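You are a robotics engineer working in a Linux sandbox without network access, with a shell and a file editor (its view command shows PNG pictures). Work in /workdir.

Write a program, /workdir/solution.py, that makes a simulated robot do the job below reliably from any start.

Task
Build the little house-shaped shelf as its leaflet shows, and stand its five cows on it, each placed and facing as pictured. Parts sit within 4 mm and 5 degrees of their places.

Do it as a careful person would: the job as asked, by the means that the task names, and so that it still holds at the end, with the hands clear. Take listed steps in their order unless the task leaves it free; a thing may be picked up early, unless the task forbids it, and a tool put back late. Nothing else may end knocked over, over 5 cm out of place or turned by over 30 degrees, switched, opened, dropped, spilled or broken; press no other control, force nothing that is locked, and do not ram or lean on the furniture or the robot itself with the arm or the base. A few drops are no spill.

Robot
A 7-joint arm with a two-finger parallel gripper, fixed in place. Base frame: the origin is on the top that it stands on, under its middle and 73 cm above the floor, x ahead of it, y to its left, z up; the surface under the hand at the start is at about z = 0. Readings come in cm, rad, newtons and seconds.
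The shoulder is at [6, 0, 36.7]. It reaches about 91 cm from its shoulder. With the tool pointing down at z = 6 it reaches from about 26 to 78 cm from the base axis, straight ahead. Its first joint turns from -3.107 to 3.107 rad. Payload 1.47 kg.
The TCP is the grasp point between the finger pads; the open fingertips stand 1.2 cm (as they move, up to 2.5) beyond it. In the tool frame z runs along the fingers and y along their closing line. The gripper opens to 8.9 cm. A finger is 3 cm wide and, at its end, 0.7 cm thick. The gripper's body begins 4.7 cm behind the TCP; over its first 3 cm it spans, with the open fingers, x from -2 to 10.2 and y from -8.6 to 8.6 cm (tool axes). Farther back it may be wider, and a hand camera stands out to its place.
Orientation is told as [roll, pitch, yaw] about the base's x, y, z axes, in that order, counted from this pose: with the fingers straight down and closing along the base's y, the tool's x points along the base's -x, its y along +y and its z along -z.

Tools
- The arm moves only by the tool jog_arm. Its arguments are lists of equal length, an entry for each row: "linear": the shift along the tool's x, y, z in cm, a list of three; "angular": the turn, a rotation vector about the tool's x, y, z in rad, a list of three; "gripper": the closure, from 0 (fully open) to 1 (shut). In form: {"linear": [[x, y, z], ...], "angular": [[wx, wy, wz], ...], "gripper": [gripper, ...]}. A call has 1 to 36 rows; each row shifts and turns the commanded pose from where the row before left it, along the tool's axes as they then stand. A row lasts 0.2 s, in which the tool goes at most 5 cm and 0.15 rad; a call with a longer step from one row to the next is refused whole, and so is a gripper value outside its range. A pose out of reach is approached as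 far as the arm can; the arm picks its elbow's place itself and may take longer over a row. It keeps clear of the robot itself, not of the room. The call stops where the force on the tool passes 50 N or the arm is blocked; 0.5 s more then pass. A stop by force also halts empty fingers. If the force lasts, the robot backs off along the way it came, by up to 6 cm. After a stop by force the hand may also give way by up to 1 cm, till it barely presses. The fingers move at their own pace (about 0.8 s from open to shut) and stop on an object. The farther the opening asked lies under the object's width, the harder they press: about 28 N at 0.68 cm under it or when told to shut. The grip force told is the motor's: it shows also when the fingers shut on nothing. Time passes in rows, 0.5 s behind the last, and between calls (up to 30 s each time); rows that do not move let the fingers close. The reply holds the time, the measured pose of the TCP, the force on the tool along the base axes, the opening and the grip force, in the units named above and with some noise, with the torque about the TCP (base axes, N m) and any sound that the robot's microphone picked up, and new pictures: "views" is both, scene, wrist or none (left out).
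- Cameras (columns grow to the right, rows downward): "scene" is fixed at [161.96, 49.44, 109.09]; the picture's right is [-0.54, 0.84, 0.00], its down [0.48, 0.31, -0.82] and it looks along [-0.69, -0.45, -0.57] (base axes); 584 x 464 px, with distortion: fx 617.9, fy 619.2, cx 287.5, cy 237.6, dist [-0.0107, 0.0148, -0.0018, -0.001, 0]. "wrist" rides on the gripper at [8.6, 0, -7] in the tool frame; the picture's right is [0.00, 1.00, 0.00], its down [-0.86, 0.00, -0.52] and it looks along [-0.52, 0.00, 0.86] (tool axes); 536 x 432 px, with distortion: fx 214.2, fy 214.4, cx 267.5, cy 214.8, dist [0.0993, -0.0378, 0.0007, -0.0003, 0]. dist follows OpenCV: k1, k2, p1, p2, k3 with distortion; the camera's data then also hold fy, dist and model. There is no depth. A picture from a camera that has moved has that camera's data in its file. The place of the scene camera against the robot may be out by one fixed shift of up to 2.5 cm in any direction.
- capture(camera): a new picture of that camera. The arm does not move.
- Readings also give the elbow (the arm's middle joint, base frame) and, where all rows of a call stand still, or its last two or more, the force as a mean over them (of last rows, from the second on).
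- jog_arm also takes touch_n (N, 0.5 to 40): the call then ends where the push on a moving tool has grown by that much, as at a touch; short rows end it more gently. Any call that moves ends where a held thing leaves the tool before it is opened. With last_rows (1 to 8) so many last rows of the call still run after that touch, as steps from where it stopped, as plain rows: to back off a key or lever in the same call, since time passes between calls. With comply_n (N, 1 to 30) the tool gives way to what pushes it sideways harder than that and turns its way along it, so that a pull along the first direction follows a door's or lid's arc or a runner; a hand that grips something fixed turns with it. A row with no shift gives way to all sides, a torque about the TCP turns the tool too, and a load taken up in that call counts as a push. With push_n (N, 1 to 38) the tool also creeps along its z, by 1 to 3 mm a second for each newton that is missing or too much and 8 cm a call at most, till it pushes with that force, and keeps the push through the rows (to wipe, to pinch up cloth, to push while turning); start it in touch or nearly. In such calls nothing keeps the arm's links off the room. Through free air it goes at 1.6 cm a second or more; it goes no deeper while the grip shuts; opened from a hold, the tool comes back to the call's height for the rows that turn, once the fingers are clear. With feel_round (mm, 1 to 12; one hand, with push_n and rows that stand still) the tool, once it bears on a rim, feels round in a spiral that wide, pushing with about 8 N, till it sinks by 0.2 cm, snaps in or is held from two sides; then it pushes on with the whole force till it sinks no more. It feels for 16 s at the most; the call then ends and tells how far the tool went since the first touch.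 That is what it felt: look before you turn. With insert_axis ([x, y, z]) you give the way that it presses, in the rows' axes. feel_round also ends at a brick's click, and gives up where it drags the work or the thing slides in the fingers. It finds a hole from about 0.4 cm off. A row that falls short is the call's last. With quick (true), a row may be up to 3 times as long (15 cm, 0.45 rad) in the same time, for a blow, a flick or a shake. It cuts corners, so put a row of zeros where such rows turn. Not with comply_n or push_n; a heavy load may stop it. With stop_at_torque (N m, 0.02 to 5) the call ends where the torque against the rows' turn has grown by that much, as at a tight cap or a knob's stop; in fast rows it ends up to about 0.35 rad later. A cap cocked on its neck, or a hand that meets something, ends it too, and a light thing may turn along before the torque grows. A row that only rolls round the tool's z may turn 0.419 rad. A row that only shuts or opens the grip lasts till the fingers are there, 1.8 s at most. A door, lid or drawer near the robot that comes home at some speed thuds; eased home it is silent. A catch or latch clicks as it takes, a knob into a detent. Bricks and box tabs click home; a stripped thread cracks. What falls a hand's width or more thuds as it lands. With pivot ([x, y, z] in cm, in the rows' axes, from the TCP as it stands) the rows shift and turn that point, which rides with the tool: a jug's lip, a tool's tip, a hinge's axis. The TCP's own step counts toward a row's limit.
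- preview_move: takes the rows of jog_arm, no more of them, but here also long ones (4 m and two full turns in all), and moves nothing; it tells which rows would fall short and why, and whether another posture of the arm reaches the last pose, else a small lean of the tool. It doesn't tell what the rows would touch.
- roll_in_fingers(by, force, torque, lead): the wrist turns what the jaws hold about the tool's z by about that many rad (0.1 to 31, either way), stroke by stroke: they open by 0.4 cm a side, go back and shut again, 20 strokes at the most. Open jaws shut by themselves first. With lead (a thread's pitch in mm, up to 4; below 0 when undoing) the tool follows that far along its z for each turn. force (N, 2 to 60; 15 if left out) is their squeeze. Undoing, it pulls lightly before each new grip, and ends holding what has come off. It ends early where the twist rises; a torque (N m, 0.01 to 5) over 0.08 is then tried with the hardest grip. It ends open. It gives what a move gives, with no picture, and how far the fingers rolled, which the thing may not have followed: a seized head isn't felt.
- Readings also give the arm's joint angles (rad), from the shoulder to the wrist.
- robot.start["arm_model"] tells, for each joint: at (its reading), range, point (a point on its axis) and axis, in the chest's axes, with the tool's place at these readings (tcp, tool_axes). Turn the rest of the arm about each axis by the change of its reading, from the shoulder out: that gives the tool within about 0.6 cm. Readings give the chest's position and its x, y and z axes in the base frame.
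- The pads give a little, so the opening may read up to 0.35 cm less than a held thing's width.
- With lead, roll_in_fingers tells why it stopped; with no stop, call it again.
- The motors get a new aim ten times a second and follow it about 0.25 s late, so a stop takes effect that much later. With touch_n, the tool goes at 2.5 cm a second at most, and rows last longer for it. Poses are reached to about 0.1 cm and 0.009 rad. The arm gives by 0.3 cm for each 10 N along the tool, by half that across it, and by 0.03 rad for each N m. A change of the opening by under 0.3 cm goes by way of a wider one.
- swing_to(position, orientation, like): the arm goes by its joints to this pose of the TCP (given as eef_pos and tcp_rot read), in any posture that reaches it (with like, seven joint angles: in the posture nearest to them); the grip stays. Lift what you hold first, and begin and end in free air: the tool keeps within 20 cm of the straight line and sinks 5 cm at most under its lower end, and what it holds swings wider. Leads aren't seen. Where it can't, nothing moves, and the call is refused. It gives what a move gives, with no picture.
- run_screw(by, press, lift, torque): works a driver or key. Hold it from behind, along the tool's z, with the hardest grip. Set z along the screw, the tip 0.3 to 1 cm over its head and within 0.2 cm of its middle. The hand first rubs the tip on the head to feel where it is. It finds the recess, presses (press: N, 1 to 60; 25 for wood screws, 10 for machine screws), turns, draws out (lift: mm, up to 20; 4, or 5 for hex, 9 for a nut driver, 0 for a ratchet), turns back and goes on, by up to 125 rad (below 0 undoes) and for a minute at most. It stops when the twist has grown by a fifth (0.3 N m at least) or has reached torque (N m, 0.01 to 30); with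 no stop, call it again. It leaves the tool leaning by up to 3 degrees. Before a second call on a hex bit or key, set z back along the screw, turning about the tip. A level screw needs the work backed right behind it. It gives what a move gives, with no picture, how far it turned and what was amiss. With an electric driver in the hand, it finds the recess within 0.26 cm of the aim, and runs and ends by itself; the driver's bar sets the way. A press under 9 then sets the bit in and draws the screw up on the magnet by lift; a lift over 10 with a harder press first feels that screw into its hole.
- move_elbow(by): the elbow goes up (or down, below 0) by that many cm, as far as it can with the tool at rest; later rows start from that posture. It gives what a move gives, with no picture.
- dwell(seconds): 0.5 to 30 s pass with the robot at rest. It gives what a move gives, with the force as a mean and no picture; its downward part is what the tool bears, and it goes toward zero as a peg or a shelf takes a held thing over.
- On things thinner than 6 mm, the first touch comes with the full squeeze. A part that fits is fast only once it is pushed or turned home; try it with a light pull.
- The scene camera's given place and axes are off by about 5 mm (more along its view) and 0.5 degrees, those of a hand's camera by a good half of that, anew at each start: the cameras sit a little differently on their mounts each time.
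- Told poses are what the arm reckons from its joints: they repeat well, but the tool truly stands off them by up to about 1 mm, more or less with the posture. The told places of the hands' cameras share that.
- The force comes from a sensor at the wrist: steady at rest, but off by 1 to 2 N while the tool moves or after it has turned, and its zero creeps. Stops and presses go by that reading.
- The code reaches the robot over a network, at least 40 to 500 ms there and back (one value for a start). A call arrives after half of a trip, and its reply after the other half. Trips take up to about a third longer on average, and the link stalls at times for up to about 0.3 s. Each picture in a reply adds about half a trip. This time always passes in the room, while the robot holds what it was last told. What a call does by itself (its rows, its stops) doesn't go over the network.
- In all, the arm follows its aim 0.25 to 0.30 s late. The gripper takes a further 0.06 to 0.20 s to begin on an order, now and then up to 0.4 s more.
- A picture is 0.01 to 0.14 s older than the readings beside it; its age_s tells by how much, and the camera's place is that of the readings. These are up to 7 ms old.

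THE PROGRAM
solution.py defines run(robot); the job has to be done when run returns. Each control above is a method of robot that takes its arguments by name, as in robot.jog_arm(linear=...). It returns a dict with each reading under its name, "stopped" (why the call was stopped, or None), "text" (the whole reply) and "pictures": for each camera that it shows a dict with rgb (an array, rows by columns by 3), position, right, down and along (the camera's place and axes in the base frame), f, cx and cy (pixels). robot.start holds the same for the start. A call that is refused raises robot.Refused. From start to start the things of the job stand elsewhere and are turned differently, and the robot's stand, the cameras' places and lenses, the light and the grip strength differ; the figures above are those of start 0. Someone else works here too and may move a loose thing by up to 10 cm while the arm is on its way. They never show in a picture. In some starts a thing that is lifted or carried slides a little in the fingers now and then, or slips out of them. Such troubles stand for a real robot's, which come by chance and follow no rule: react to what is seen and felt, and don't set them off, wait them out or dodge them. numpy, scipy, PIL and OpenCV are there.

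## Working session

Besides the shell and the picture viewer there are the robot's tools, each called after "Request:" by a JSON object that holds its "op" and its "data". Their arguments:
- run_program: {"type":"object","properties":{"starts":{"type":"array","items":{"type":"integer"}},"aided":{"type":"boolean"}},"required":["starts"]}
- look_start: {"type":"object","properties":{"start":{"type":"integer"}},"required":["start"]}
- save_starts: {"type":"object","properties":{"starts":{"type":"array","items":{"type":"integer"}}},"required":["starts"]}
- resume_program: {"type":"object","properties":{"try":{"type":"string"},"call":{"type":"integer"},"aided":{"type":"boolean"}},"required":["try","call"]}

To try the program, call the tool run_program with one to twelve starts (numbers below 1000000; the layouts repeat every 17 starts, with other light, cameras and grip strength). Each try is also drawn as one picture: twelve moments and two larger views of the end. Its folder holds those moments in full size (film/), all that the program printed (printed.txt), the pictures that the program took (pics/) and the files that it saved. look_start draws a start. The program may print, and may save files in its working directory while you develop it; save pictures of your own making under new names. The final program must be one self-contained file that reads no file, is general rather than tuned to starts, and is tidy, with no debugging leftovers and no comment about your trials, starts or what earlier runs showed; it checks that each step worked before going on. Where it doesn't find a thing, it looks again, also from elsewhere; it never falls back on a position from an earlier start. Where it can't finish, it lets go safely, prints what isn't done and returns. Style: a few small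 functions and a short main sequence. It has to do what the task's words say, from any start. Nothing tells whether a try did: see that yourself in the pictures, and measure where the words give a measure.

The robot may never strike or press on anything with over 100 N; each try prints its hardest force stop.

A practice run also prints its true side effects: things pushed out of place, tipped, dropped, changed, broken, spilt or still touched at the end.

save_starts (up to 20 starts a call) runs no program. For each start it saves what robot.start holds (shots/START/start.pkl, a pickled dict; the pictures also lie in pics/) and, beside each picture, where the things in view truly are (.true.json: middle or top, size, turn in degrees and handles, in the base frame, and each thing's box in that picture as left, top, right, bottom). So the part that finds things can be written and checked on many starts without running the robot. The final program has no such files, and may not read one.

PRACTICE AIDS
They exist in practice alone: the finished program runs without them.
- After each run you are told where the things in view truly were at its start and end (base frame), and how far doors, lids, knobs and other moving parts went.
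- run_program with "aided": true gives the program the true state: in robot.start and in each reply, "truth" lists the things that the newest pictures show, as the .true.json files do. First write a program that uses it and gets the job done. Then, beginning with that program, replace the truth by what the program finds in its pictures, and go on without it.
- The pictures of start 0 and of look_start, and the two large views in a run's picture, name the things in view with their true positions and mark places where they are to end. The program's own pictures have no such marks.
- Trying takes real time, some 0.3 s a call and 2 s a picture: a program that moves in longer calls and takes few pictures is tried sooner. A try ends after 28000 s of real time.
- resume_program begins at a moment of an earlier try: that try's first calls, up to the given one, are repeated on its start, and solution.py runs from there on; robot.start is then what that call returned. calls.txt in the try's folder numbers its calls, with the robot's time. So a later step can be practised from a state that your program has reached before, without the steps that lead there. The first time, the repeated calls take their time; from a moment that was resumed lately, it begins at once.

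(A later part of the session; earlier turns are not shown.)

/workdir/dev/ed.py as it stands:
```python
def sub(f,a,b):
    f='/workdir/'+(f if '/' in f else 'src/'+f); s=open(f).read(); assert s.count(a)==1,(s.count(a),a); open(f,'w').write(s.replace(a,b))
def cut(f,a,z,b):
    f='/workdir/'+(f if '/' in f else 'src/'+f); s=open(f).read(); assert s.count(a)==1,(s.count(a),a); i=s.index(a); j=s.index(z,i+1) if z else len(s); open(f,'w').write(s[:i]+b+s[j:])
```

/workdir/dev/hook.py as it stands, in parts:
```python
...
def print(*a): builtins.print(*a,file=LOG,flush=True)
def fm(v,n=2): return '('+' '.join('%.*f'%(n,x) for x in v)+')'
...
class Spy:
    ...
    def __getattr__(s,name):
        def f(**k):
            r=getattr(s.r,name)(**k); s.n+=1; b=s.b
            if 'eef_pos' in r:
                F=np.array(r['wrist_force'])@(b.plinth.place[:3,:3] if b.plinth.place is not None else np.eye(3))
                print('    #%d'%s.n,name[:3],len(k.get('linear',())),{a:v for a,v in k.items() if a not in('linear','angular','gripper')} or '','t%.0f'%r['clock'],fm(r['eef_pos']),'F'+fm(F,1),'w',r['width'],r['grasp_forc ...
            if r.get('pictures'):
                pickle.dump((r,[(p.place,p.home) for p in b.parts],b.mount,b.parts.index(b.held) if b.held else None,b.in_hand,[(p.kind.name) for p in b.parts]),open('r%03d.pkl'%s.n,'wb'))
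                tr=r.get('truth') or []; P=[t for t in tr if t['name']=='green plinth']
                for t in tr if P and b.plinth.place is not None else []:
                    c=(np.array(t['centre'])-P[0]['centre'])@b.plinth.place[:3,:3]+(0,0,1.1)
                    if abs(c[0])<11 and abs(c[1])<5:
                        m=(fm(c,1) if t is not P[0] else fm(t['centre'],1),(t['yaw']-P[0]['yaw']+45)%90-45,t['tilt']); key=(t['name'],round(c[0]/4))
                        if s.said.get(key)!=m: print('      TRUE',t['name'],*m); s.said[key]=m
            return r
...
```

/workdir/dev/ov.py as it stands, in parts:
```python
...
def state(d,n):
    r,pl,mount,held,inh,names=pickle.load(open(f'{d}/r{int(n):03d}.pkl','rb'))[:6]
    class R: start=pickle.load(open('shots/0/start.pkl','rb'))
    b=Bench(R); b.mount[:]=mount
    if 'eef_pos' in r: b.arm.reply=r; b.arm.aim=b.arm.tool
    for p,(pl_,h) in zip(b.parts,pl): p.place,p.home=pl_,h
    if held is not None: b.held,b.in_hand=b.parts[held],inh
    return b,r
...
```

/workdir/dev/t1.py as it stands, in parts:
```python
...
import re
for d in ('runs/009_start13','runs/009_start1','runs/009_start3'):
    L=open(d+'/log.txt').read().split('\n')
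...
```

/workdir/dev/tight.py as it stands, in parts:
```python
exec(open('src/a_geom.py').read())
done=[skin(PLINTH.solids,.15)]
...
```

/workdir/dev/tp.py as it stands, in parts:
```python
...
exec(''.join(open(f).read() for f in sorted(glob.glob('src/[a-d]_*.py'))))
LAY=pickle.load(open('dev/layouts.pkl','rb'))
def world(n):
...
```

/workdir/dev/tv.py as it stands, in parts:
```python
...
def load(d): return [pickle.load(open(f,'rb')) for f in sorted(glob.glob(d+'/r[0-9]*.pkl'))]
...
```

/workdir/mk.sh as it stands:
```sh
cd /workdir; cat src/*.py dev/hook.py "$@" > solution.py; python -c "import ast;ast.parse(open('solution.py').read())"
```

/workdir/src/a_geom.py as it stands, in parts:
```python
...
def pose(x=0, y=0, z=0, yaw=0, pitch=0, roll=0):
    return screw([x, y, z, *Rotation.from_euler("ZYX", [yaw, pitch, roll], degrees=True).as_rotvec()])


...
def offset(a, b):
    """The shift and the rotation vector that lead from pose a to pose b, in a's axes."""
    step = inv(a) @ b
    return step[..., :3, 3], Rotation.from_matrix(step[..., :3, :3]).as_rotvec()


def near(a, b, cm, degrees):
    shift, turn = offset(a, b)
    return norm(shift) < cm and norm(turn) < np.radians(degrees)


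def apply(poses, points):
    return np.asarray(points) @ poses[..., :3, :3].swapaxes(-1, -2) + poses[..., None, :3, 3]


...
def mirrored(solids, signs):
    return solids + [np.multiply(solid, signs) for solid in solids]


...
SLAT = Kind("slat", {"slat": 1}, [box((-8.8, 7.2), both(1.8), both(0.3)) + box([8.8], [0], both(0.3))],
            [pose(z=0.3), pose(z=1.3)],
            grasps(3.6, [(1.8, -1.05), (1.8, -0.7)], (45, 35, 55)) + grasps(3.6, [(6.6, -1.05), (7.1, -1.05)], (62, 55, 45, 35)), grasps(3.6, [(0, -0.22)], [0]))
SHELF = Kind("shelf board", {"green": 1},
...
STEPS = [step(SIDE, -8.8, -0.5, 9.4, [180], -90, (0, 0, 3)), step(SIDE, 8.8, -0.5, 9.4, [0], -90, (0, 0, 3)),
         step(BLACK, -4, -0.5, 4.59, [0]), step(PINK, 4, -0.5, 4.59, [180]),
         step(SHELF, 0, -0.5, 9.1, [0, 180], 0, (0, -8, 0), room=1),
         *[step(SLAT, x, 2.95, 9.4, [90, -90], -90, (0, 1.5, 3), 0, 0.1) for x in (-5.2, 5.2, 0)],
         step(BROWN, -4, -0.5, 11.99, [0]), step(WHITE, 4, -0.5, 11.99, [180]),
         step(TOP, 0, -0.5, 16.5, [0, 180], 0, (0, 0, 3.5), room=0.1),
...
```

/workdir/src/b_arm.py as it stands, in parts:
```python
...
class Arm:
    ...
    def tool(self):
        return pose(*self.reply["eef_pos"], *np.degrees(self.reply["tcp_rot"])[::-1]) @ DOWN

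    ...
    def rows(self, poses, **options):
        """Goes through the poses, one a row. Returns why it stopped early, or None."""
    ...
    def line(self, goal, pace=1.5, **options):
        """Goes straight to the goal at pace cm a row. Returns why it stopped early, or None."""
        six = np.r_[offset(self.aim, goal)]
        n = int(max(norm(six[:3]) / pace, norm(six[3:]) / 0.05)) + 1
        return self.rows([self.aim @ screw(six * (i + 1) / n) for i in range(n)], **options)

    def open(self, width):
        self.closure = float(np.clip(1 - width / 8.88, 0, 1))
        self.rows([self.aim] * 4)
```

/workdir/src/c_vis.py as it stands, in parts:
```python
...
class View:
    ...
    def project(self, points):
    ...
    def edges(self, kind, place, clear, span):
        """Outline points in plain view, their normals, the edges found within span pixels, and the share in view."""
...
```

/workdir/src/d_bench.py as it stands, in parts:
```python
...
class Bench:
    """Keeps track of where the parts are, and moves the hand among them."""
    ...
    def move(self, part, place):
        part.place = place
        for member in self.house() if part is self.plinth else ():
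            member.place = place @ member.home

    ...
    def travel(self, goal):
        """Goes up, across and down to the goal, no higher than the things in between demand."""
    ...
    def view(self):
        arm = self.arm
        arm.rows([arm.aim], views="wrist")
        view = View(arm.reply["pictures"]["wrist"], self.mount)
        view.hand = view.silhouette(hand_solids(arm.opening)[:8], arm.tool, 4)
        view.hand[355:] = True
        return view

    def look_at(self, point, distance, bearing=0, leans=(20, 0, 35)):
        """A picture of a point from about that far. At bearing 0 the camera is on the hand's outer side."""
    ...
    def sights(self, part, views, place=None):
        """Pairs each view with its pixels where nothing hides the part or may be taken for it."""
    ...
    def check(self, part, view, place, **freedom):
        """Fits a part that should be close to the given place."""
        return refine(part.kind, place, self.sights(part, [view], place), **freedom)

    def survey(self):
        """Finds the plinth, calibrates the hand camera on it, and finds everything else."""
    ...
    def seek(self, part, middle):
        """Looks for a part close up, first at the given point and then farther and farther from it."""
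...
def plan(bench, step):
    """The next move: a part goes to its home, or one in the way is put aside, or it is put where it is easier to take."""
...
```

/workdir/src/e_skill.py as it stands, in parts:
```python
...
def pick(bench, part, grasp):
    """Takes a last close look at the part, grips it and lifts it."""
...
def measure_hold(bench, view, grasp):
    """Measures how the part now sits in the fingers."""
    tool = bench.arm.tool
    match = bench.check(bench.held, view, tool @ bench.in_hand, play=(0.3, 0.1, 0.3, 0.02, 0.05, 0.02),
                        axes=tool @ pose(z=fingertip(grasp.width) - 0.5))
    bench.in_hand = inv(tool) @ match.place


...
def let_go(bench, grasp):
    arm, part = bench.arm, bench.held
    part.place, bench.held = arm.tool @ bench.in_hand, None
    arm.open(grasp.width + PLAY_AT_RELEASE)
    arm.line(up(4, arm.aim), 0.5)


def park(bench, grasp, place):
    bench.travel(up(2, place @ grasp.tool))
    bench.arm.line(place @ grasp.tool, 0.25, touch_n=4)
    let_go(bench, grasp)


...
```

View /workdir/v/a.png

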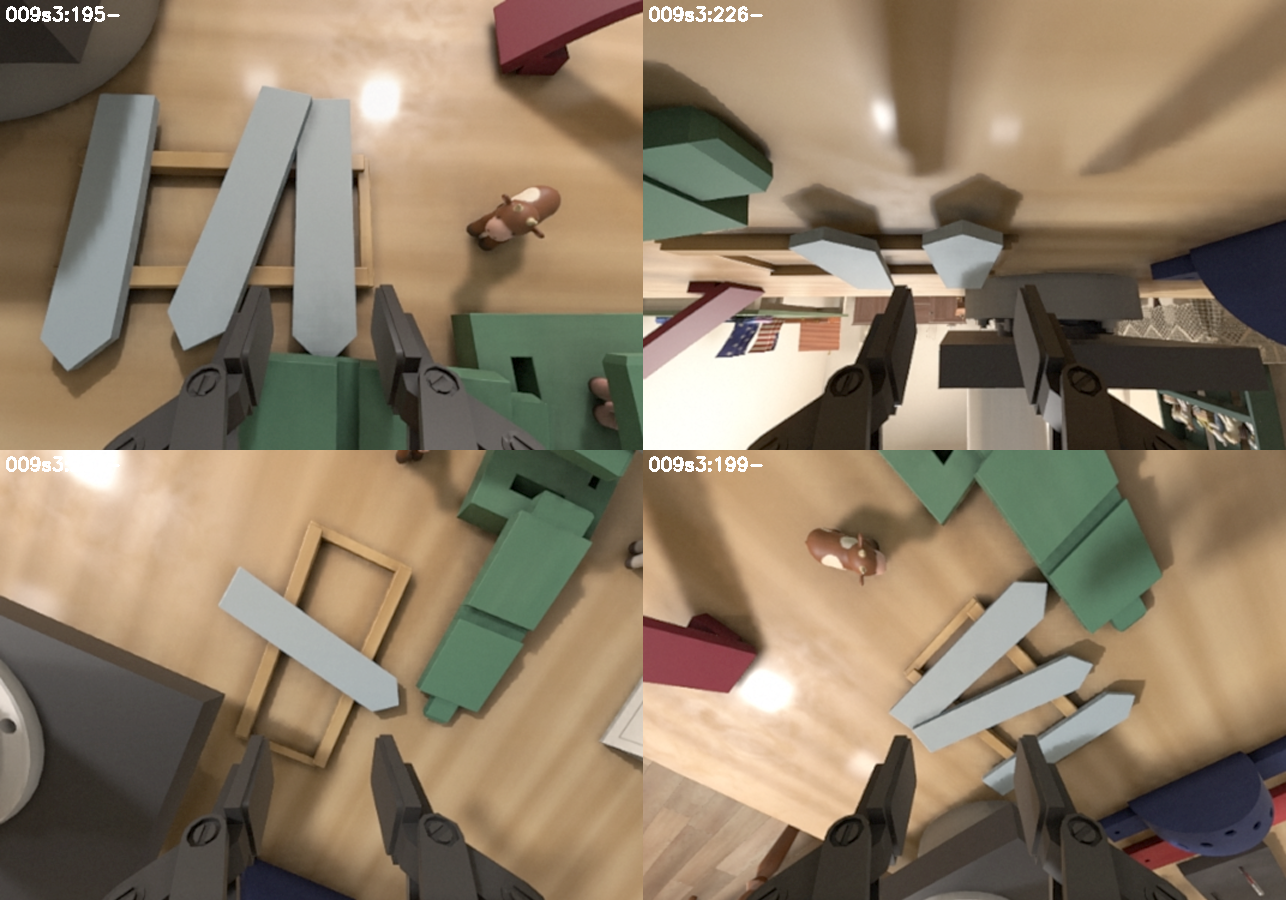

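```bash
cd /workdir; cat > dev/p.py <<'E'
from ed import *
sub('a_geom.py','[(1.8, -1.05), (1.8, -0.7)]','[(1.8, -0.7)]')
sub('dev/hook.py',"{a:v for a,v in k.items() if a not in('linear','angular','gripper')} or ''","' '.join(f'{a[:5]}={v}' for a,v in k.items() if a not in('linear','angular','gripper','position','orientation','like','insert_axis'))")
sub('dev/hook.py',"r['stopped'] or '',[l for l in r['text'].split('\\n') if any(w in l.lower() for w in('sound','heard','click','thud','felt'))] or '')","(r['stopped'] or '').split(': the force on the tool changed')[0],[l for l in r['text'].split('\\n') if l[:5] not in('clock','eef_p','tcp_r','wrist','mean ','momen','width','grasp','joint','elbow','chest','stopp','')] or '')")
E
python dev/p.py; cat > dev/e5.py <<'E'
def _run(robot):
    b=Bench(robot); arm=b.arm; b.survey(); P=b.plinth
    for p in b.parts[3:5]+b.parts[10:]:
        for be,le in ((-60,35),(60,30)):
            b.look_at(p.place[:3,3],11,be,(le,15)); print('LOOK',robot.n,b.parts.index(p))
    for st,method in ((STEPS[0],'feel'),(STEPS[1],'spiral'),(STEPS[5],'spiral'),(STEPS[6],'feel')):
        for _ in range(3):
            try:
                m=plan(b,st); b.seek(m.part,m.part.place[:3,3]); pick(b,m.part,m.grasp)
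            except Setback as e: print(e); continue
            if m.home is not None: break
            park(b,m.grasp,m.parking)
        g,home=m.grasp,m.home
        b.travel(P.place@st.lead_in@home@inv(b.in_hand))
        offs=[(0,0),(.15,0),(0,.15),(-.1,-.15),(0,0)] if st.kind is SLAT else [(0,0),(.3,0),(-.25,.25),(0,0)]
        for dx,dy in offs:
            arm.line(P.place@pose(z=3)@home@inv(b.in_hand),.5)
            v=b.view(); measure_hold(b,v,g); b.move(P,b.check(P,v,P.place,play=(0.1,0.1,0.03,0.001,0.001,0.01)).place)
            arm.line(P.place@pose(dx,dy,1.9)@home@inv(b.in_hand),.5)
            def tip(): return apply(inv(P.place)@arm.tool@b.in_hand,[(-8.8,0,0)])[0]-apply(home,[(-8.8,0,0)])[0]
            arm.line(pose(z=-1.3)@arm.aim,.1,touch_n=2); t=tip(); print('RES',st.kind.name,(dx,dy),'poke',fm(t))
            if t[2]>1.2:
                ax=(-arm.aim[2,:3]).tolist(); a=arm.aim
                if method=='feel': arm.rows([a]*3,push_n=8,feel_round=4,insert_axis=ax)
                else: arm.rows([pose(*(.35*k/36*np.array([np.cos(k*.8),np.sin(k*.8)])))@a for k in range(36)],push_n=2,insert_axis=ax)
                arm.aim=arm.tool; print('RES',method,fm(tip())); measure_hold(b,b.view(),g); print('RES seen',fm(tip()))
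            last=arm.aim; arm.line(pose(z=1.8)@arm.aim,.3) if (dx,dy) is not None else 0
        arm.line(last,.1,touch_n=3); let_go(b,g); m.part.home=home; b.move(P,P.place)
E
sh mk.sh dev/e5.py
```

```text
(no output)
```

Request:
{"op": "run_program", "data": {"starts": [6,13,2,11], "aided": true}}

```text
start 6: the program ran to its end; ended at 697 s after 283 calls; force stops 0; side effects: none; picture: runs/011_start6/film.png
truly, at the start (base frame, cm): green plinth middle [34.9, -27.7, 1.1], turned 176.0 degrees; grooved side board middle [64.2, -22.9, 1.7], turned 82.0 degrees; grooved side board middle [55.3, -21.6, 1.7], turned 82.0 degrees; pointed back slat middle [17.4, -22.0, 1.3], turned 177.0 degrees; pointed back slat middle [10.7, -21.6, 1.3], turned 177.0 degrees; pointed back slat middle [4.0, -21.2, 1.3], turned 177.0 degrees; sliding shelf board middle [32.3, -11.4, 0.5], turned 151.0 degrees; slotted top board middle [65.0, -40.8, 0.5], turned 180.0 degrees; gable roof middle [8.5, -42.5, 5.6], turned -180.0 degrees; little black cow middle [63.9, -55.3, 2.4], turned -4.0 degrees; little pink cow middle [46.2, -37.8, 2.4], turned 99.0 degrees; little brown cow middle [2.5, -49.4, 2.4], turned -151.0 degrees; little white cow middle [31.4, -41.4, 2.4], turned 6.0 degrees; little yellow cow middle [45.7, -44.8, 2.4], turned 147.0 degrees; cow shelf leaflet middle [34.0, -61.1, 13.3], turned -178.0 degrees; pine batten frame middle [10.7, -21.3, 0.5], turned 177.0 degrees
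truly, at the end (base frame, cm): green plinth middle [33.8, -27.2, 1.1], turned -179.0 degrees; grooved side board middle [16.0, -27.1, 2.6], turned -179.0 degrees; grooved side board middle [42.6, -26.6, 9.4], turned -180.0 degrees; pointed back slat middle [17.4, -22.0, 1.3], turned 177.0 degrees; pointed back slat middle [10.7, -21.6, 1.3], turned 177.0 degrees; pointed back slat middle [40.0, -33.8, 2.1], turned 1.0 degrees; sliding shelf board middle [32.3, -11.4, 0.5], turned 151.0 degrees; slotted top board middle [65.0, -40.8, 0.5], turned 180.0 degrees; gable roof middle [8.5, -42.5, 5.6], turned -180.0 degrees; little black cow middle [63.9, -55.3, 2.4], turned -4.0 degrees; little pink cow middle [46.2, -37.8, 2.4], turned 99.0 degrees; little brown cow middle [2.5, -49.4, 2.4], turned -151.0 degrees; little white cow middle [31.4, -41.4, 2.4], turned 6.0 degrees; little yellow cow middle [45.7, -44.8, 2.4], turned 147.0 degrees; pine batten frame middle [10.7, -21.3, 0.5], turned 177.0 degrees; cow shelf leaflet middle [34.0, -61.1, 13.3], turned -178.0 degrees
th) - 0.5))
  File "solution.py", line 858, in g
    r=f(*a,**k); after(r,*a,**k); return r
  File "solution.py", line 586, in check
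    return refine(part.kind, place, self.sights(part, [view], place), **freedom)
                  ^^^^^^^^^
AttributeError: 'NoneType' object has no attribute 'kind'

start 13: the program ran to its end; ended at 717 s after 311 calls; force stops 0; side effects: none; picture: runs/011_start13/film.png
truly, at the start (base frame, cm): green plinth middle [41.6, -6.2, 1.1], turned -134.0 degrees; grooved side board middle [23.6, 9.0, 1.7], turned -128.0 degrees; grooved side board middle [30.6, 3.4, 1.7], turned -128.0 degrees; pointed back slat middle [52.9, -29.7, 1.3], turned -30.0 degrees; pointed back slat middle [58.7, -33.0, 1.3], turned -30.0 degrees; pointed back slat middle [64.6, -36.3, 1.3], turned -30.0 degrees; sliding shelf board middle [44.7, -19.2, 0.5], turned 56.0 degrees; slotted top board middle [40.5, 17.5, 0.5], turned -49.0 degrees; gable roof middle [78.0, -16.1, 5.6], turned 129.0 degrees; little black cow middle [63.0, 1.9, 2.4], turned -119.0 degrees; little pink cow middle [53.8, -9.4, 2.4], turned 163.0 degrees; little brown cow middle [63.3, -5.8, 2.4], turned -130.0 degrees; little white cow middle [46.7, 27.8, 2.4], turned 153.0 degrees; little yellow cow middle [55.7, 5.8, 2.4], turned 153.0 degrees; pine batten frame middle [58.6, -33.3, 0.5], turned -30.0 degrees; pine batten frame middle [27.0, 6.1, 0.5], turned -38.0 degrees
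truly, at the end (base frame, cm): green plinth middle [40.6, -6.6, 1.1], turned -135.0 degrees; grooved side board middle [54.9, -7.5, 3.9], turned -123.0 degrees; grooved side board middle [39.8, -6.2, 2.9], turned 148.0 degrees; pointed back slat middle [46.4, -5.0, 9.3], turned 45.0 degrees; pointed back slat middle [40.2, -13.6, 10.4], turned 45.0 degrees; pointed back slat middle [64.6, -36.3, 1.3], turned -30.0 degrees; sliding shelf board middle [44.7, -19.2, 0.5], turned 56.0 degrees; slotted top board middle [40.5, 17.5, 0.5], turned -49.0 degrees; gable roof middle [78.0, -16.1, 5.6], turned 129.0 degrees; little black cow middle [63.0, 1.9, 2.4], turned -119.0 degrees; little pink cow middle [53.8, -9.4, 2.4], turned 163.0 degrees; little brown cow middle [63.3, -5.8, 2.4], turned -130.0 degrees; little white cow middle [46.7, 27.8, 2.4], turned 153.0 degrees; little yellow cow middle [55.7, 5.8, 2.4], turned 153.0 degrees; pine batten frame middle [27.0, 6.1, 0.5], turned -38.0 degrees; pine batten frame middle [58.6, -33.3, 0.5], turned -30.0 degrees

start 2: the program ran to its end; ended at 17 s after 11 calls; force stops 0; side effects: none; picture: runs/011_start2/film.png
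truly, at the start (base frame, cm): green plinth middle [40.3, -26.5, 1.1], turned -171.0 degrees; grooved side board middle [70.5, -13.6, 1.7], turned 90.0 degrees; grooved side board middle [61.5, -13.7, 1.7], turned 90.0 degrees; pointed back slat middle [20.8, -24.7, 1.3], turned 169.0 degrees; pointed back slat middle [14.2, -23.4, 1.3], turned 169.0 degrees; pointed back slat middle [7.6, -22.2, 1.3], turned 169.0 degrees; sliding shelf board middle [35.5, -3.8, 0.5], turned -149.0 degrees; slotted top board middle [73.0, -38.7, 0.5], turned 133.0 degrees; gable roof middle [11.6, -39.0, 5.6], turned 179.0 degrees; little black cow middle [35.0, -38.2, 2.4], turned 90.0 degrees; little pink cow middle [60.6, -27.8, 2.4], turned 86.0 degrees; little brown cow middle [27.9, -38.9, 2.4], turned 90.0 degrees; little white cow middle [39.7, -39.3, 2.4], turned -91.0 degrees; little yellow cow middle [48.8, -37.2, 2.4], turned 82.0 degrees; pine batten frame middle [66.0, -13.5, 0.5], turned -180.0 degrees
truly, at the end (base frame, cm): green plinth middle [40.3, -26.5, 1.1], turned -171.0 degrees; grooved side board middle [70.5, -13.6, 1.7], turned 90.0 degrees; grooved side board middle [61.5, -13.7, 1.7], turned 90.0 degrees; pointed back slat middle [20.8, -24.7, 1.3], turned 169.0 degrees; pointed back slat middle [14.2, -23.4, 1.3], turned 169.0 degrees; pointed back slat middle [7.6, -22.2, 1.3], turned 169.0 degrees; sliding shelf board middle [35.5, -3.8, 0.5], turned -149.0 degrees; slotted top board middle [73.0, -38.7, 0.5], turned 133.0 degrees; gable roof middle [11.6, -39.0, 5.6], turned 179.0 degrees; little black cow middle [35.0, -38.2, 2.4], turned 90.0 degrees; little pink cow middle [60.6, -27.8, 2.4], turned 86.0 degrees; little brown cow middle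 [27.9, -38.9, 2.4], turned 90.0 degrees; little white cow middle [39.7, -39.3, 2.4], turned -91.0 degrees; little yellow cow middle [48.8, -37.2, 2.4], turned 82.0 degrees
                              ~~~~~~~~^^
  File "solution.py", line 858, in g
    r=f(*a,**k); after(r,*a,**k); return r
  File "solution.py", line 601, in survey
    raise Setback("the plinth or the leaflet is nowhere to be seen")
<run_path>.Setback: the plinth or the leaflet is nowhere to be seen

start 11: the program ran to its end; ended at 82 s after 27 calls; force stops 0; side effects: none; picture: runs/011_start11/film.png
truly, at the start (base frame, cm): green plinth middle [40.2, 29.3, 1.1], turned 10.0 degrees; grooved side board middle [11.8, 28.7, 1.7], turned -95.0 degrees; grooved side board middle [20.8, 27.9, 1.7], turned -95.0 degrees; pointed back slat middle [60.8, 23.4, 1.3], turned -7.0 degrees; pointed back slat middle [67.5, 22.6, 1.3], turned -7.0 degrees; pointed back slat middle [74.1, 21.7, 1.3], turned -7.0 degrees; sliding shelf board middle [43.3, 8.4, 0.5], turned 42.0 degrees; slotted top board middle [-1.3, 28.0, 0.5], turned 90.0 degrees; gable roof middle [66.2, 45.5, 5.6], turned -3.0 degrees; little black cow middle [41.4, 42.5, 2.4], turned -63.0 degrees; little pink cow middle [26.4, 45.6, 2.4], turned -71.0 degrees; little brown cow middle [50.2, 41.0, 2.4], turned -109.0 degrees; little white cow middle [33.4, 40.8, 2.4], turned 98.0 degrees; little yellow cow middle [33.7, 47.5, 2.4], turned 24.0 degrees; cow shelf leaflet middle [39.5, 60.9, 13.3], turned 0.0 degrees; pine batten frame middle [16.3, 28.1, 0.5], turned -5.0 degrees
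truly, at the end (base frame, cm): green plinth middle [40.2, 29.3, 1.1], turned 10.0 degrees; grooved side board middle [11.8, 28.7, 1.7], turned -95.0 degrees; grooved side board middle [20.8, 27.9, 1.7], turned -95.0 degrees; pointed back slat middle [60.8, 23.4, 1.3], turned -7.0 degrees; pointed back slat middle [67.5, 22.6, 1.3], turned -7.0 degrees; pointed back slat middle [74.1, 21.7, 1.3], turned -7.0 degrees; sliding shelf board middle [43.3, 8.4, 0.5], turned 42.0 degrees; slotted top board middle [-1.3, 28.0, 0.5], turned 90.0 degrees; gable roof middle [66.2, 45.5, 5.6], turned -3.0 degrees; little black cow middle [41.4, 42.5, 2.4], turned -63.0 degrees; little pink cow middle [26.4, 45.6, 2.4], turned -71.0 degrees; little brown cow middle [50.2, 41.0, 2.4], turned -109.0 degrees; little white cow middle [33.4, 40.8, 2.4], turned 98.0 degrees; little yellow cow middle [33.7, 47.5, 2.4], turned 24.0 degrees; pine batten frame middle [16.3, 28.1, 0.5], turned -5.0 degrees; shipping label middle [-23.3, 26.3, 7.5], turned 0.0 degrees
, line 841, in f
    r=getattr(s.r,name)(**k); s.n+=1; b=s.b
           ~~~~~~~~~~~~^^
Refused: it found no way there; nothing moved
```

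```bash
cd /workdir; for s in 6 13; do echo == $s; grep -e '^RES' -e '^PLAN' -e 'push_' -e 'check plinth' runs/011_start$s/log.txt | sed -e 's/q([^)]*)//;s/^ *//;s/side board/side/g;s/ t[0-9]* ([^)]*)//' | cut -c1-330 | head -75; done; grep search runs/011_start2/log.txt; grep -B3 -A12 Traceback runs/011_start11/log.txt | cut -c1-150
```

```text
== 6
PLAN side : side 0 home
check plinth q0.94 v0.30 (0.04 -0.01 -0.04)(-0.0 -0.0 0.0)
RES side (0, 0) poke (-0.06 0.05 1.33)
#117 jog 3 push_=8 feel_=4 F(2.4 0.5 9.0) w 5.61 27.9   ['the tool went since the first touch: [0.05, 0.11, -0.08]']
RES feel (-0.19 -0.07 -0.06)
RES seen (0.16 -0.13 0.04)
check plinth q0.74 v0.30 (0.09 -0.11 -0.01)(0.0 -0.0 1.7)
RES side (0.3, 0) poke (0.34 -0.24 1.54)
#124 jog 3 push_=8 feel_=4 F(1.0 -1.1 6.7) w 5.61 27.7   ['the tool went since the first touch: [-0.01, 0.07, -0.09]']
RES feel (0.24 -0.34 -0.01)
RES seen (0.42 -0.34 0.05)
check plinth q0.72 v0.30 (0.00 -0.12 0.01)(0.0 0.0 1.4)
RES side (-0.25, 0.25) poke (-0.14 0.29 1.67)
#131 jog 3 push_=8 feel_=4 F(-0.8 0.6 8.2) w 5.61 28.0   ['the tool went since the first touch: [-0.09, -0.09, -0.17]']
RES feel (-0.15 0.54 1.51)
RES seen (0.56 0.44 1.38)
check plinth q0.70 v0.29 (-0.00 0.08 -0.02)(-0.0 -0.0 0.2)
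RES side (0, 0) poke (0.16 -0.30 1.62)
#138 jog 3 push_=8 feel_=4 F(-0.3 -0.4 1.0) w 5.61 27.5  stopped in row 3: it sank and bears again, or is held from two sides; the commanded pose is now the measured one ['the tool went since the first touch: [-0.53, 0.08, -1.57]']
RES feel (0.75 -0.43 0.04)
RES seen (0.84 -0.44 0.03)
PLAN side : side 0 home
check plinth q0.76 v0.30 (0.00 -0.21 0.00)(0.0 -0.0 0.5)
RES side (0, 0) poke (0.05 0.01 1.65)
#168 jog 36 push_=2 F(-1.6 -1.4 3.9) w 5.61 27.2   
RES spiral (0.24 -0.24 1.66)
RES seen (0.24 -0.19 1.68)
check plinth q0.75 v0.31 (0.02 -0.04 0.00)(0.0 -0.0 0.5)
RES side (0.3, 0) poke (0.41 0.11 1.64)
#175 jog 36 push_=2 F(-1.1 -1.7 3.7) w 5.61 28.2   
RES spiral (0.62 -0.09 1.63)
RES seen (0.65 -0.04 1.65)
check plinth q0.76 v0.30 (0.01 -0.03 0.00)(0.0 0.0 0.1)
RES side (-0.25, 0.25) poke (-0.13 0.30 1.63)
#182 jog 36 push_=2 F(-0.8 0.0 -0.2) w 5.61 27.6   
RES spiral (0.21 0.29 1.64)
RES seen (0.26 0.31 1.69)
check plinth q0.77 v0.30 (0.02 0.01 0.01)(0.0 -0.0 0.1)
RES side (0, 0) poke (0.01 0.07 1.66)
#189 jog 36 push_=2 F(-0.1 -1.6 3.3) w 5.61 27.5   
RES spiral (0.30 -0.14 1.64)
RES seen (0.28 -0.12 1.66)
PLAN slat : slat 3 home
check plinth q0.74 v0.54 (-0.00 -0.01 -0.00)(-0.0 0.0 -0.3)
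RES slat (0, 0) poke (0.02 0.04 0.60)
check plinth q0.77 v0.54 (-0.00 -0.02 -0.00)(0.0 0.0 -0.1)
RES slat (0.15, 0) poke (0.17 0.02 0.61)
check plinth q0.76 v0.53 (0.00 0.00 -0.00)(0.0 0.0 0.0)
RES slat (0, 0.15) poke (0.04 0.20 0.51)
check plinth q0.75 v0.55 (-0.00 -0.00 0.00)(-0.0 0.0 0.0)
RES slat (-0.1, -0.15) poke (-0.20 -0.18 0.64)
check plinth q0.76 v0.54 (-0.00 0.00 0.00)(-0.0 0.0 0.1)
RES slat (0, 0) poke (-0.09 -0.02 0.54)
PLAN slat : slat 3 home
PLAN slat : slat 3 home
PLAN slat : slat 16 home
== 13
PLAN side : side 11 home
check plinth q0.90 v0.13 (-0.00 -0.01 -0.00)(0.0 -0.0 -0.1)
RES side (0, 0) poke (0.03 0.01 1.53)
#122 jog 3 push_=8 feel_=4 F(-1.8 -3.2 8.4) w 5.61 23.3   ['the tool went since the first touch: [0.11, -0.14, -0.25]']
RES feel (-0.25 0.15 1.33)
RES seen (0.11 0.19 1.44)
check plinth q0.90 v0.12 (0.00 0.01 -0.00)(-0.0 -0.0 -0.2)
RES side (0.3, 0) poke (0.74 0.05 1.49)
#129 jog 3 push_=8 feel_=4 F(0.2 0.3 9.5) w 5.61 22.3   ['the tool went since the first touch: [0.04, 0.02, -0.24]']
RES feel (0.57 0.12 1.28)
RES seen (0.63 0.15 1.43)
check plinth q0.86 v0.09 (-0.00 0.01 -0.00)(-0.0 0.0 0.0)
RES side (-0.25, 0.25) poke (-0.15 -0.09 1.35)
#136 jog 3 push_=8 feel_=4 F(-1.5 1.5 5.1) w 5.61 23.3   ['the tool went since the first touch: [0.03, -0.27, -0.21]']
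RES feel (-0.21 0.22 -0.27)
RES seen (-0.18 0.24 -0.10)
check plinth q0.86 v0.09 (0.00 -0.03 0.00)(0.0 0.0 0.3)
RES side (0, 0) poke (0.35 -0.44 1.53)
#143 jog 3 push_=8 feel_=4 F(1.2 2.3 7.9) w 5.61 22.6   ['the tool went since the first touch: [-0.26, 0.35, -0.21]']
RES feel (0.10 -0.77 1.32)
RES seen (0.15 -0.83 1.48)
PLAN side : side 11 home
check plinth q0.93 v0.18 (-0.00 0.22 -0.00)(-0.0 0.0 0.8)
RES side (0, 0) poke (0.03 -0.03 1.68)
#173 jog 36 push_=2 F(-0.8 -0.0 2.5) w 5.61 22.5   
RES spiral (0.06 -0.41 1.69)
RES seen (0.04 -0.40 1.57)
check plinth q0.94 v0.21 (0.00 -0.07 0.00)(0.0 -0.0 0.3)
RES side (0.3, 0) poke (0.48 0.10 1.27)
#180 jog 36 push_=2 F(-1.5 0.5 -0.1) w 5.61 22.1   
RES spiral (0.44 -0.18 0.07)
RES seen (0.39 -0.23 0.01)
check plinth q0.93 v0.21 (-0.00 -0.23 0.00)(0.0 0.0 -0.7)
RES side (-0.25, 0.25) poke (-0.03 0.12 1.56)
#187 jog 36 push_=2 F(-0.3 -0.1 0.5) w 5.61 22.4   
RES spiral (0.04 -0.14 1.56)
RES seen (0.05 -0.16 1.58)
check plinth q0.93 v0.21 (0.00 0.00 0.00)(-0.0 -0.0 -0.0)
RES side (0, 0) poke (0.15 -0.00 1.54)
#194 jog 36 push_=2 F(-1.1 0.3 -0.5) w 5.61 22.7   
RES spiral (0.16 -0.26 1.27)
RES seen (0.47 -0.26 1.28)
PLAN slat : slat 0 home
check plinth q0.25 v0.63 (0.06 -0.20 0.02)(0.0 -0.0 -0.8)
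RES slat (0, 0) poke (-0.01 -0.07 1.72)
#226 jog 36 push_=2 F(-1.3 0.0 2.5) w 3.6 22.7   
RES spiral (-0.04 -0.31 1.70)
RES seen (-0.01 -0.31 1.70)
check plinth q0.29 v0.64 (0.11 0.03 0.01)(0.0 -0.0 0.1)
RES slat (0.15, 0) poke (0.34 0.01 1.73)
#233 jog 36 push_=2 F(-2.0 0.6 0.7) w 3.6 22.6   
RES spiral (0.28 -0.27 0.85)
RES seen (0.38 -0.25 0.83)
check plinth q0.27 v0.64 (0.11 -0.11 0.02)(0.0 -0.0 -0.1)
RES slat (0, 0.15) poke (0.16 0.17 1.69)
#240 jog 36 push_=2 F(-0.1 0.1 0.4) w 3.6 22.7   
RES spiral (0.29 -0.13 1.65)
RES seen (0.36 -0.07 1.65)
check plinth q0.41 v0.63 (0.28 0.00 0.03)(0.0 -0.0 0.0)
RES slat (-0.1, -0.15) poke (-0.14 -0.17 1.65)
#247 jog 36 push_=2 F(-2.3 0.7 1.5) w 3.6 22.7   
RES spiral (-0.18 -0.51 0.37)
RES seen (-0.06 -0.40 0.35)
check plinth q0.42 v0.64 (0.07 -0.07 0.01)(0.0 -0.0 0.1)
RES slat (0, 0) poke (0.22 -0.04 1.52)
#254 jog 36 push_=2 F(-1.9 -0.2 0.1) w 3.6 22.7   
RES spiral (0.24 -0.30 0.81)
RES seen (0.26 -0.33 0.81)
PLAN slat : slat 0 home
check plinth q0.56 v0.64 (0.26 -0.03 0.01)(0.0 -0.0 -0.4)
RES slat (0, 0) poke (-0.05 0.02 1.64)
#284 jog 3 push_=8 feel_=4 F(-0.8 0.1 6.6) w 3.6 22.2   ['the tool went since the first touch: [0.17, -0.04, -0.31]']
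RES feel (-0.16 0.15 1.31)
RES seen (-0.09 -0.23 1.34)
check plinth q0.48 v0.62 (0.02 -0.00 0.00)(0.0 0.0 0.0)
  search plinth q0.84 v1.00 (40.04 -26.55 0.13)(-0.0 -0.0 -170.7)
  search leaflet q0.45 v0.81 (39.85 -54.41 0.08)(0.1 -0.0 -89.8)
    #24 swi 0  t77 (28.62 38.27 18.76) F(-0.3 0.1 -0.2) w 8.88 0.0 q(1.0 0.2 0.1 2.2 -0.0 0.9 -1.4)  
    #25 swi 0  t79 (14.25 41.57 19.94) F(-0.7 0.0 0.0) w 8.88 0.1 q(1.4 0.2 -0.0 2.2 -0.1 1.0 -0.4)  
    #26 swi 0  t82 (0.90 40.02 21.51) F(-0.4 0.6 -0.1) w 8.88 0.1 q(1.7 0.2 0.1 2.1 -0.2 1.2 0.6)  
Traceback (most recent call last):
  File "solution.py", line 867, in run
    try: _run(Spy(robot))
         ~~~~^^^^^^^^^^^^
  File "solution.py", line 873, in _run
    b.look_at(p.place[:3,3],11,be,(le,15)); print('LOOK',robot.n,b.parts.index(p))
    ~~~~~~~~~^^^^^^^^^^^^^^^^^^^^^^^^^^^^^
  File "solution.py", line 560, in look_at
    self.travel(tools[good.argmax()])
    ~~~~~~~~~~~^^^^^^^^^^^^^^^^^^^^^^
  File "solution.py", line 540, in travel
    arm.swing(rise[i], fall[j])
    ~~~~~~~~~^^^^^^^^^^^^^^^^^^
```

```bash
cd /workdir; grep -A42 -m1 'PLAN slat' runs/011_start6/log.txt | grep -v ' swi ' | sed -e 's/q([^)]*)//;s/^ *//' | cut -c1-130; ls runs/011_start13/r2[0-9]*.pkl runs/011_start6/r2[0-3]*.pkl | sed 's#.*/r##;s/.pkl//' | tr '\n' ' '
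```

```text
PLAN slat : slat 3 home
#195 jog 3  t510 (27.71 -26.72 23.41) F(0.1 -0.4 -0.2) w 6.09 0.2   
#198 jog 5  t517 (-4.35 -18.71 13.23) F(-0.3 -0.6 -0.6) w 6.12 0.1   
#199 jog 1 views=wrist t518 (-4.35 -18.72 13.27) F(-0.3 -0.6 -0.4) w 6.09 0.1   
search slat q0.97 v1.00 (4.05 -21.13 1.32)(0.0 -0.0 -93.4)
#200 jog 4  t521 (-4.35 -18.72 13.26) F(-0.2 -0.3 -0.5) w 4.79 0.1   
#204 jog 4  t529 (3.91 -23.58 5.86) F(0.3 -0.9 -0.0) w 4.79 0.2   
#205 jog 1 views=wrist t530 (3.90 -23.57 5.84) F(0.3 -0.7 -0.0) w 4.79 0.0   
check slat q0.94 v1.00 (-0.03 -0.79 0.14)(0.0 -0.0 0.2)
#206 jog 1  t532 (3.92 -22.71 5.01) F(0.5 -0.7 -0.2) w 4.79 0.0   
#207 jog 4 touch=6 t534 (3.90 -22.78 3.66) F(0.4 -0.0 -0.1) w 4.79 0.1   
#208 jog 4  t536 (3.90 -22.78 3.68) F(-0.0 -0.3 1.0) w 3.6 28.1   
#209 jog 1 views=wrist t537 (3.90 -22.78 3.68) F(-0.1 -0.4 1.0) w 3.6 27.2   
check slat q0.72 v0.55 (0.05 0.10 0.02)(-0.3 -0.1 0.0)
#210 jog 6  t540 (3.96 -22.75 6.58) F(0.4 0.2 -0.4) w 3.6 27.7   
#211 jog 1 views=wrist t541 (3.96 -22.75 6.57) F(0.5 0.1 -0.5) w 3.6 28.0   
check slat q0.68 v0.53 (0.03 0.08 0.01)(0.0 -0.2 -0.3)
#212 jog 9  t544 (3.94 -22.75 27.59) F(0.1 -0.0 -0.4) w 3.6 28.4   
#216 jog 6  t553 (39.89 -33.76 14.71) F(-0.2 -0.4 -0.5) w 3.6 27.5   
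#217 jog 4  t555 (39.86 -32.25 14.57) F(0.1 -0.0 -0.6) w 3.6 27.9   
#218 jog 1 views=wrist t556 (39.86 -32.28 14.59) F(-0.0 0.0 -0.4) w 3.6 28.7   
TRUE pointed back slat (-6.0 2.5 13.0) 0.0 19
check slat q0.00 v0.54 (0.00 0.00 0.00)(0.0 -0.0 -0.0)
check plinth q0.74 v0.54 (-0.00 -0.01 -0.00)(-0.0 0.0 -0.3)
#219 jog 3  t558 (39.83 -32.25 13.52) F(-0.0 -0.2 -0.5) w 3.6 28.0   
#220 jog 13 touch=2 t561 (39.86 -32.30 12.25) F(0.3 -0.1 -0.1) w 3.6 28.0   
RES slat (0, 0) poke (0.02 0.04 0.60)
#221 jog 7  t564 (39.84 -32.27 14.01) F(0.1 -0.2 -0.0) w 3.6 27.7   
#222 jog 2  t565 (39.83 -32.27 14.66) F(-0.2 -0.1 -0.7) w 3.6 27.7   
#223 jog 1 views=wrist t566 (39.84 -32.28 14.64) F(0.1 -0.4 -0.3) w 3.6 27.7   
TRUE grooved side board (-8.8 -0.4 9.4) -1.0 0
TRUE pointed back slat (-6.0 2.4 13.1) 0.0 19
check slat q0.00 v0.55 (0.00 0.00 0.00)(-0.0 0.0 -0.0)
check plinth q0.77 v0.54 (-0.00 -0.02 -0.00)(0.0 0.0 -0.1)
#224 jog 3  t568 (39.70 -32.26 13.50) F(-0.0 0.0 -0.3) w 3.6 28.4   
205 211 215 217 223 227 230 234 237 241 244 248 251 255 264 269 273 275 281 285 288 292 295 205 209 211 218 223 228 233 238 
```

```bash
cd /workdir; python dev/ov.py v/a.png 011s6:205,211,218 011s13:217,223,281
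```

```text
(no output)
```

View /workdir/v/a.png

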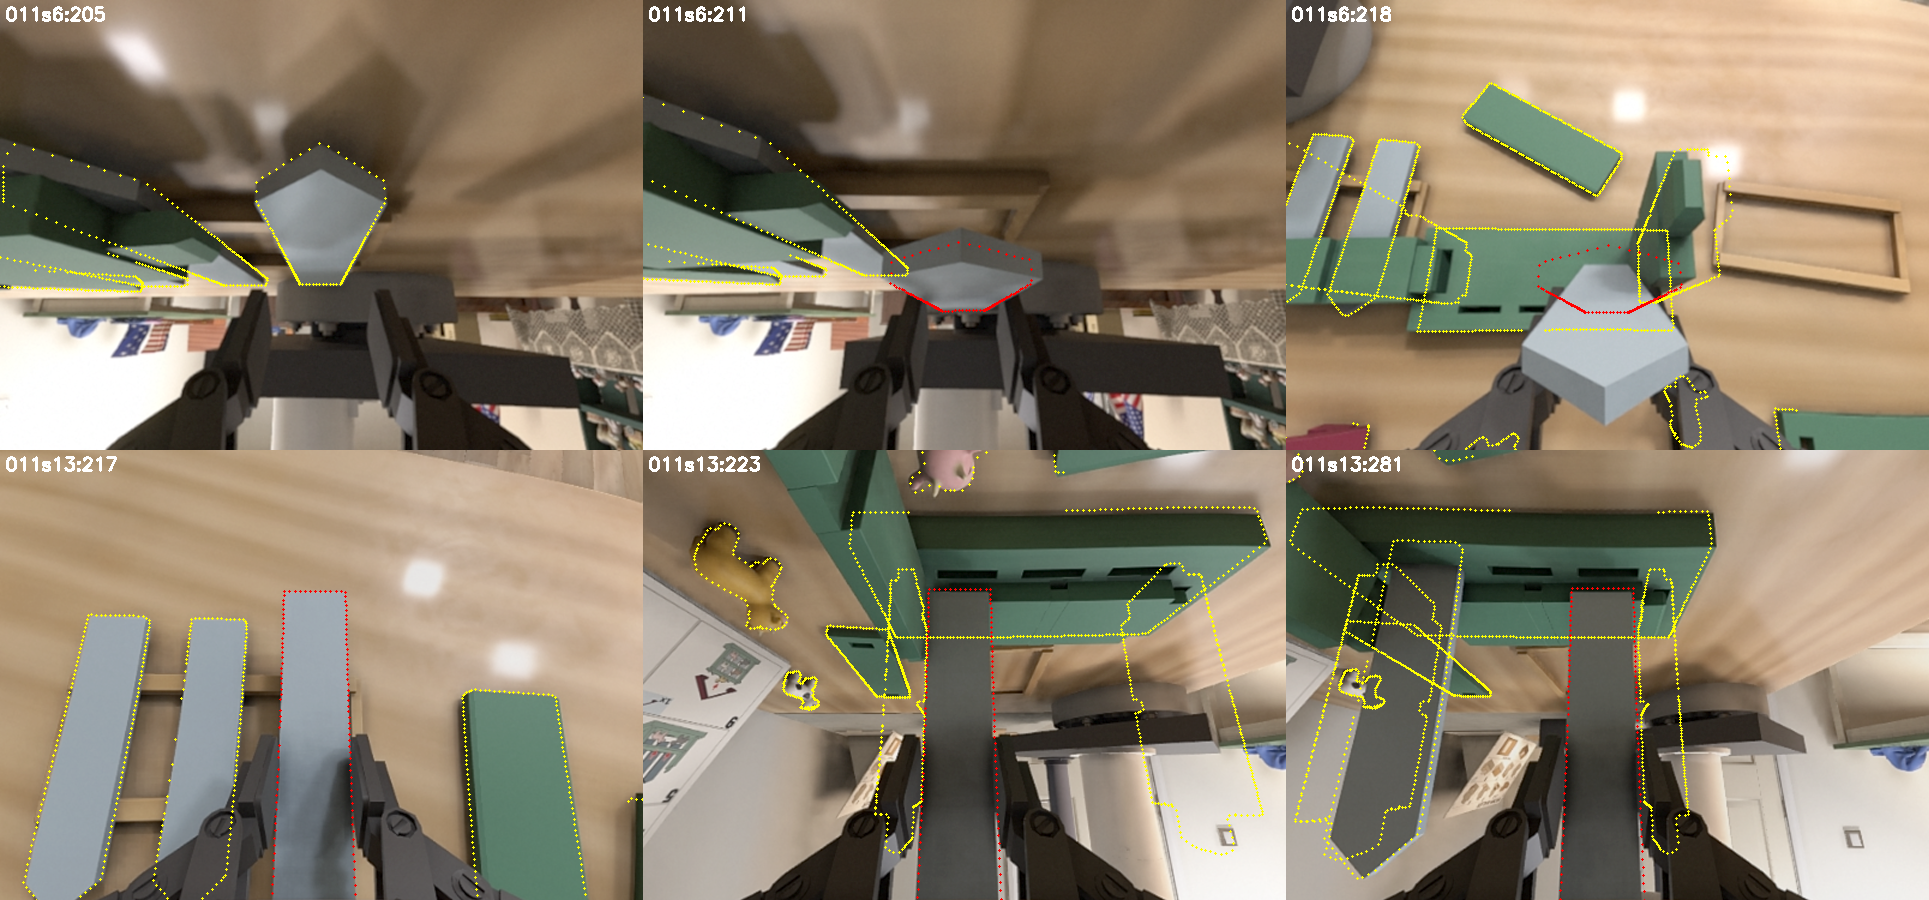

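```bash
cd /workdir
cat > dev/cowfit2.py <<'E'
import sys,re; __name__='x'
exec(open('dev/ov.py').read())
LAY=pickle.load(open('dev/layouts.pkl','rb'))
rays=np.array([r for r in product(range(-2,3),repeat=3) if 2 in np.abs(r)]); rays=rays/norm(rays,axis=1)[:,None]
cap=lambda *S: np.vstack([np.array(m)+r*rays for *m,r in S])
p0=np.array([-1.46,0,1.0, .5,0,1, .5,.1,.7, 1.5,1.41,.7,.88, 2.15,1.13,.58, -1.61,.54,-1.95,.45, -1.77,.46,-.6,.52, .93,.61, 1.55,1.25,1.8,.17, -2.5,.3,.15])
def model(p):
    legs=[cap((p[15],*p[16:19]),p[19:23]),cap((p[23],*p[16:19]),(p[24],*p[20:23]))]
    return [cap((p[0],0,p[1],p[2]),(p[3],0,p[4],p[5])),cap((p[6],0,p[7],p[8]),(p[9],0,p[10],p[11])),cap((p[9],0,p[10],p[12]),(p[13],0,p[14],p[15-0]*0+p[15] if 0 else p[15]))]
def model(p):
    it=iter(p); n=lambda k:[next(it) for _ in range(k)]; mid=lambda a:(a[0],0,a[1],a[2])
    rump,chest,neck=mid(n(3)),mid(n(3)),mid(n(3)); h=n(4); muz=mid(n(3)); hoof,hip=n(4),n(4); fx=n(2); ear=n(4); tail=mid(n(3))
    legs=[cap(hoof,hip),cap((fx[0],*hoof[1:]),(fx[1],*hip[1:]))]
    return [cap(rump,chest),cap(neck,mid(h[:3])),cap(mid([*h[:2],h[3]]),muz),cap(ear,np.multiply(ear,(1,-1,1,1)))]+mirrored(legs,(1,-1,1))
obs={}
for d in ('011_start6','011_start13','009_start13','009_start1','009_start3'):
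    L=open(f'runs/{d}/log.txt').read().split('\n'); s=int(d.split('start')[1]); got=[]
    for a,l in zip(L,L[1:]):
        if l.startswith('LOOK') and int(l.split()[2])>=10: got.append((int(l.split()[1]),int(l.split()[2])))
        m=re.match(r'  (search|check) (\w+) cow q0.[6-9]. v(1|0.[6-9])',l)
        if m and 'views' in a: got.append((int(a.split()[0][1:]),10+['yellow','pink','brown','white','black'].index(m[2])))
    for n,i in got:
        b,r=state('runs/'+d,n); b.arm.rows=lambda *a,**k:None; p=b.parts[i]; t=[t for t in LAY[s] if p.kind.name in t['name']][0]
        T=pose(*t['centre'][:2],2.39,t['yaw'])
        if near(T,p.place,1,15): obs.setdefault((d,i),[p.kind,T,[]])[2].extend(b.sights(p,[b.view()],T))
obs=list(obs.values()); print(len(obs),sum(len(o[2]) for o in obs))
p=p0.copy(); places=[o[1] for o in obs]
for it in range(9):
    S=model(p); V=np.vstack(S); J=np.stack([(np.vstack(model(p+.01*e))-V)/.01 for e in np.eye(len(p))],-1); tree=cKDTree(V); A=[];B=[];Q=[]
    N=len(p)+4*len(obs)
    for k,(kind,T,ss) in enumerate(obs):
        kind.solids=S; pl=places[k]
        for v,c in ss:
            pts,nr,f,_=v.edges(kind,pl,c,4 if it<3 else 2); ok=~np.isnan(f[:,0]); tot=len(pts); pts,nr,f=pts[ok],nr[ok],f[ok]
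            pr=lambda X,P=pl:(v.project(apply(P,X))*nr).sum(1); e=(f*nr).sum(1)-pr(pts); Q.append((abs(e)<.7).sum()/max(tot,1))
            G=np.stack([(pr(pts+.01*u)-pr(pts))/.01 for u in np.eye(3)],1); row=np.zeros((len(e),N)); row[:,:len(p)]=np.einsum('ni,nij->nj',G,J[tree.query(pts)[1]])
            row[:,len(p)+4*k:][:,:4]=np.c_[G,pr(pts,pl@pose(yaw=1))-pr(pts)]; w=1/np.sqrt(1+(e/.7)**2)/1.5; A.append(row*w[:,None]); B.append(e*w)
        sh,tu=offset(pl,T); row=np.zeros((4,N)); W=np.array([1/.07,1/.07,1/.03,1/2]); row[:,len(p)+4*k:][:,:4]=np.diag(W); A.append(row); B.append(W*np.r_[sh,np.degrees(tu[2])])
    A.append(np.eye(N)[:len(p)]/.08); B.append((p0-p)/.08)
    x=np.linalg.lstsq(np.vstack(A),np.concatenate(B),rcond=None)[0]; p+=x[:len(p)]; places=[pl@pose(*d) for pl,d in zip(places,x[len(p):].reshape(-1,4))]
    print(it,np.mean(Q).round(3),end='; ')
print(); print(p.round(2).tolist()); print(np.vstack(model(p)).min(0),np.vstack(model(p)).max(0))
E=np.array([np.r_[offset(o[1],pl)[0],np.degrees(offset(o[1],pl)[1][2])] for o,pl in zip(obs,places)]); print(E.mean(0).round(2),E.std(0).round(2))
E
python dev/cowfit2.py; grep LOOK runs/011_start6/log.txt | tr '\n' ' '
```

```text
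17 33
0 0.337; 1 0.527; 2 0.614; 3 0.638; 4 0.643; 5 0.656; 6 0.665; 7 0.67; 8 0.673; 
[-1.52, -0.09, 1.03, 0.48, -0.06, 0.96, 0.5, 0.1, 0.7, 1.39, 1.39, 0.89, 0.89, 2.15, 1.03, 0.54, -1.64, 0.56, -2.01, 0.49, -1.75, 0.43, -0.57, 0.62, 0.89, 0.58, 1.4, 1.23, 1.82, 0.14, -2.5, 0.3, 0.15]
[-2.54300225 -1.37162325 -2.50262479] [2.68905872 1.37162325 2.27947673]
[-0.02 -0.02 -0.    0.16] [0.07 0.07 0.01 0.55]
LOOK 28 3 LOOK 32 3 LOOK 37 4 LOOK 43 4 LOOK 48 10 LOOK 52 10 LOOK 57 11 LOOK 62 11 LOOK 67 12 LOOK 73 12 LOOK 80 13 LOOK 85 13 LOOK 91 14 LOOK 93 14 
```

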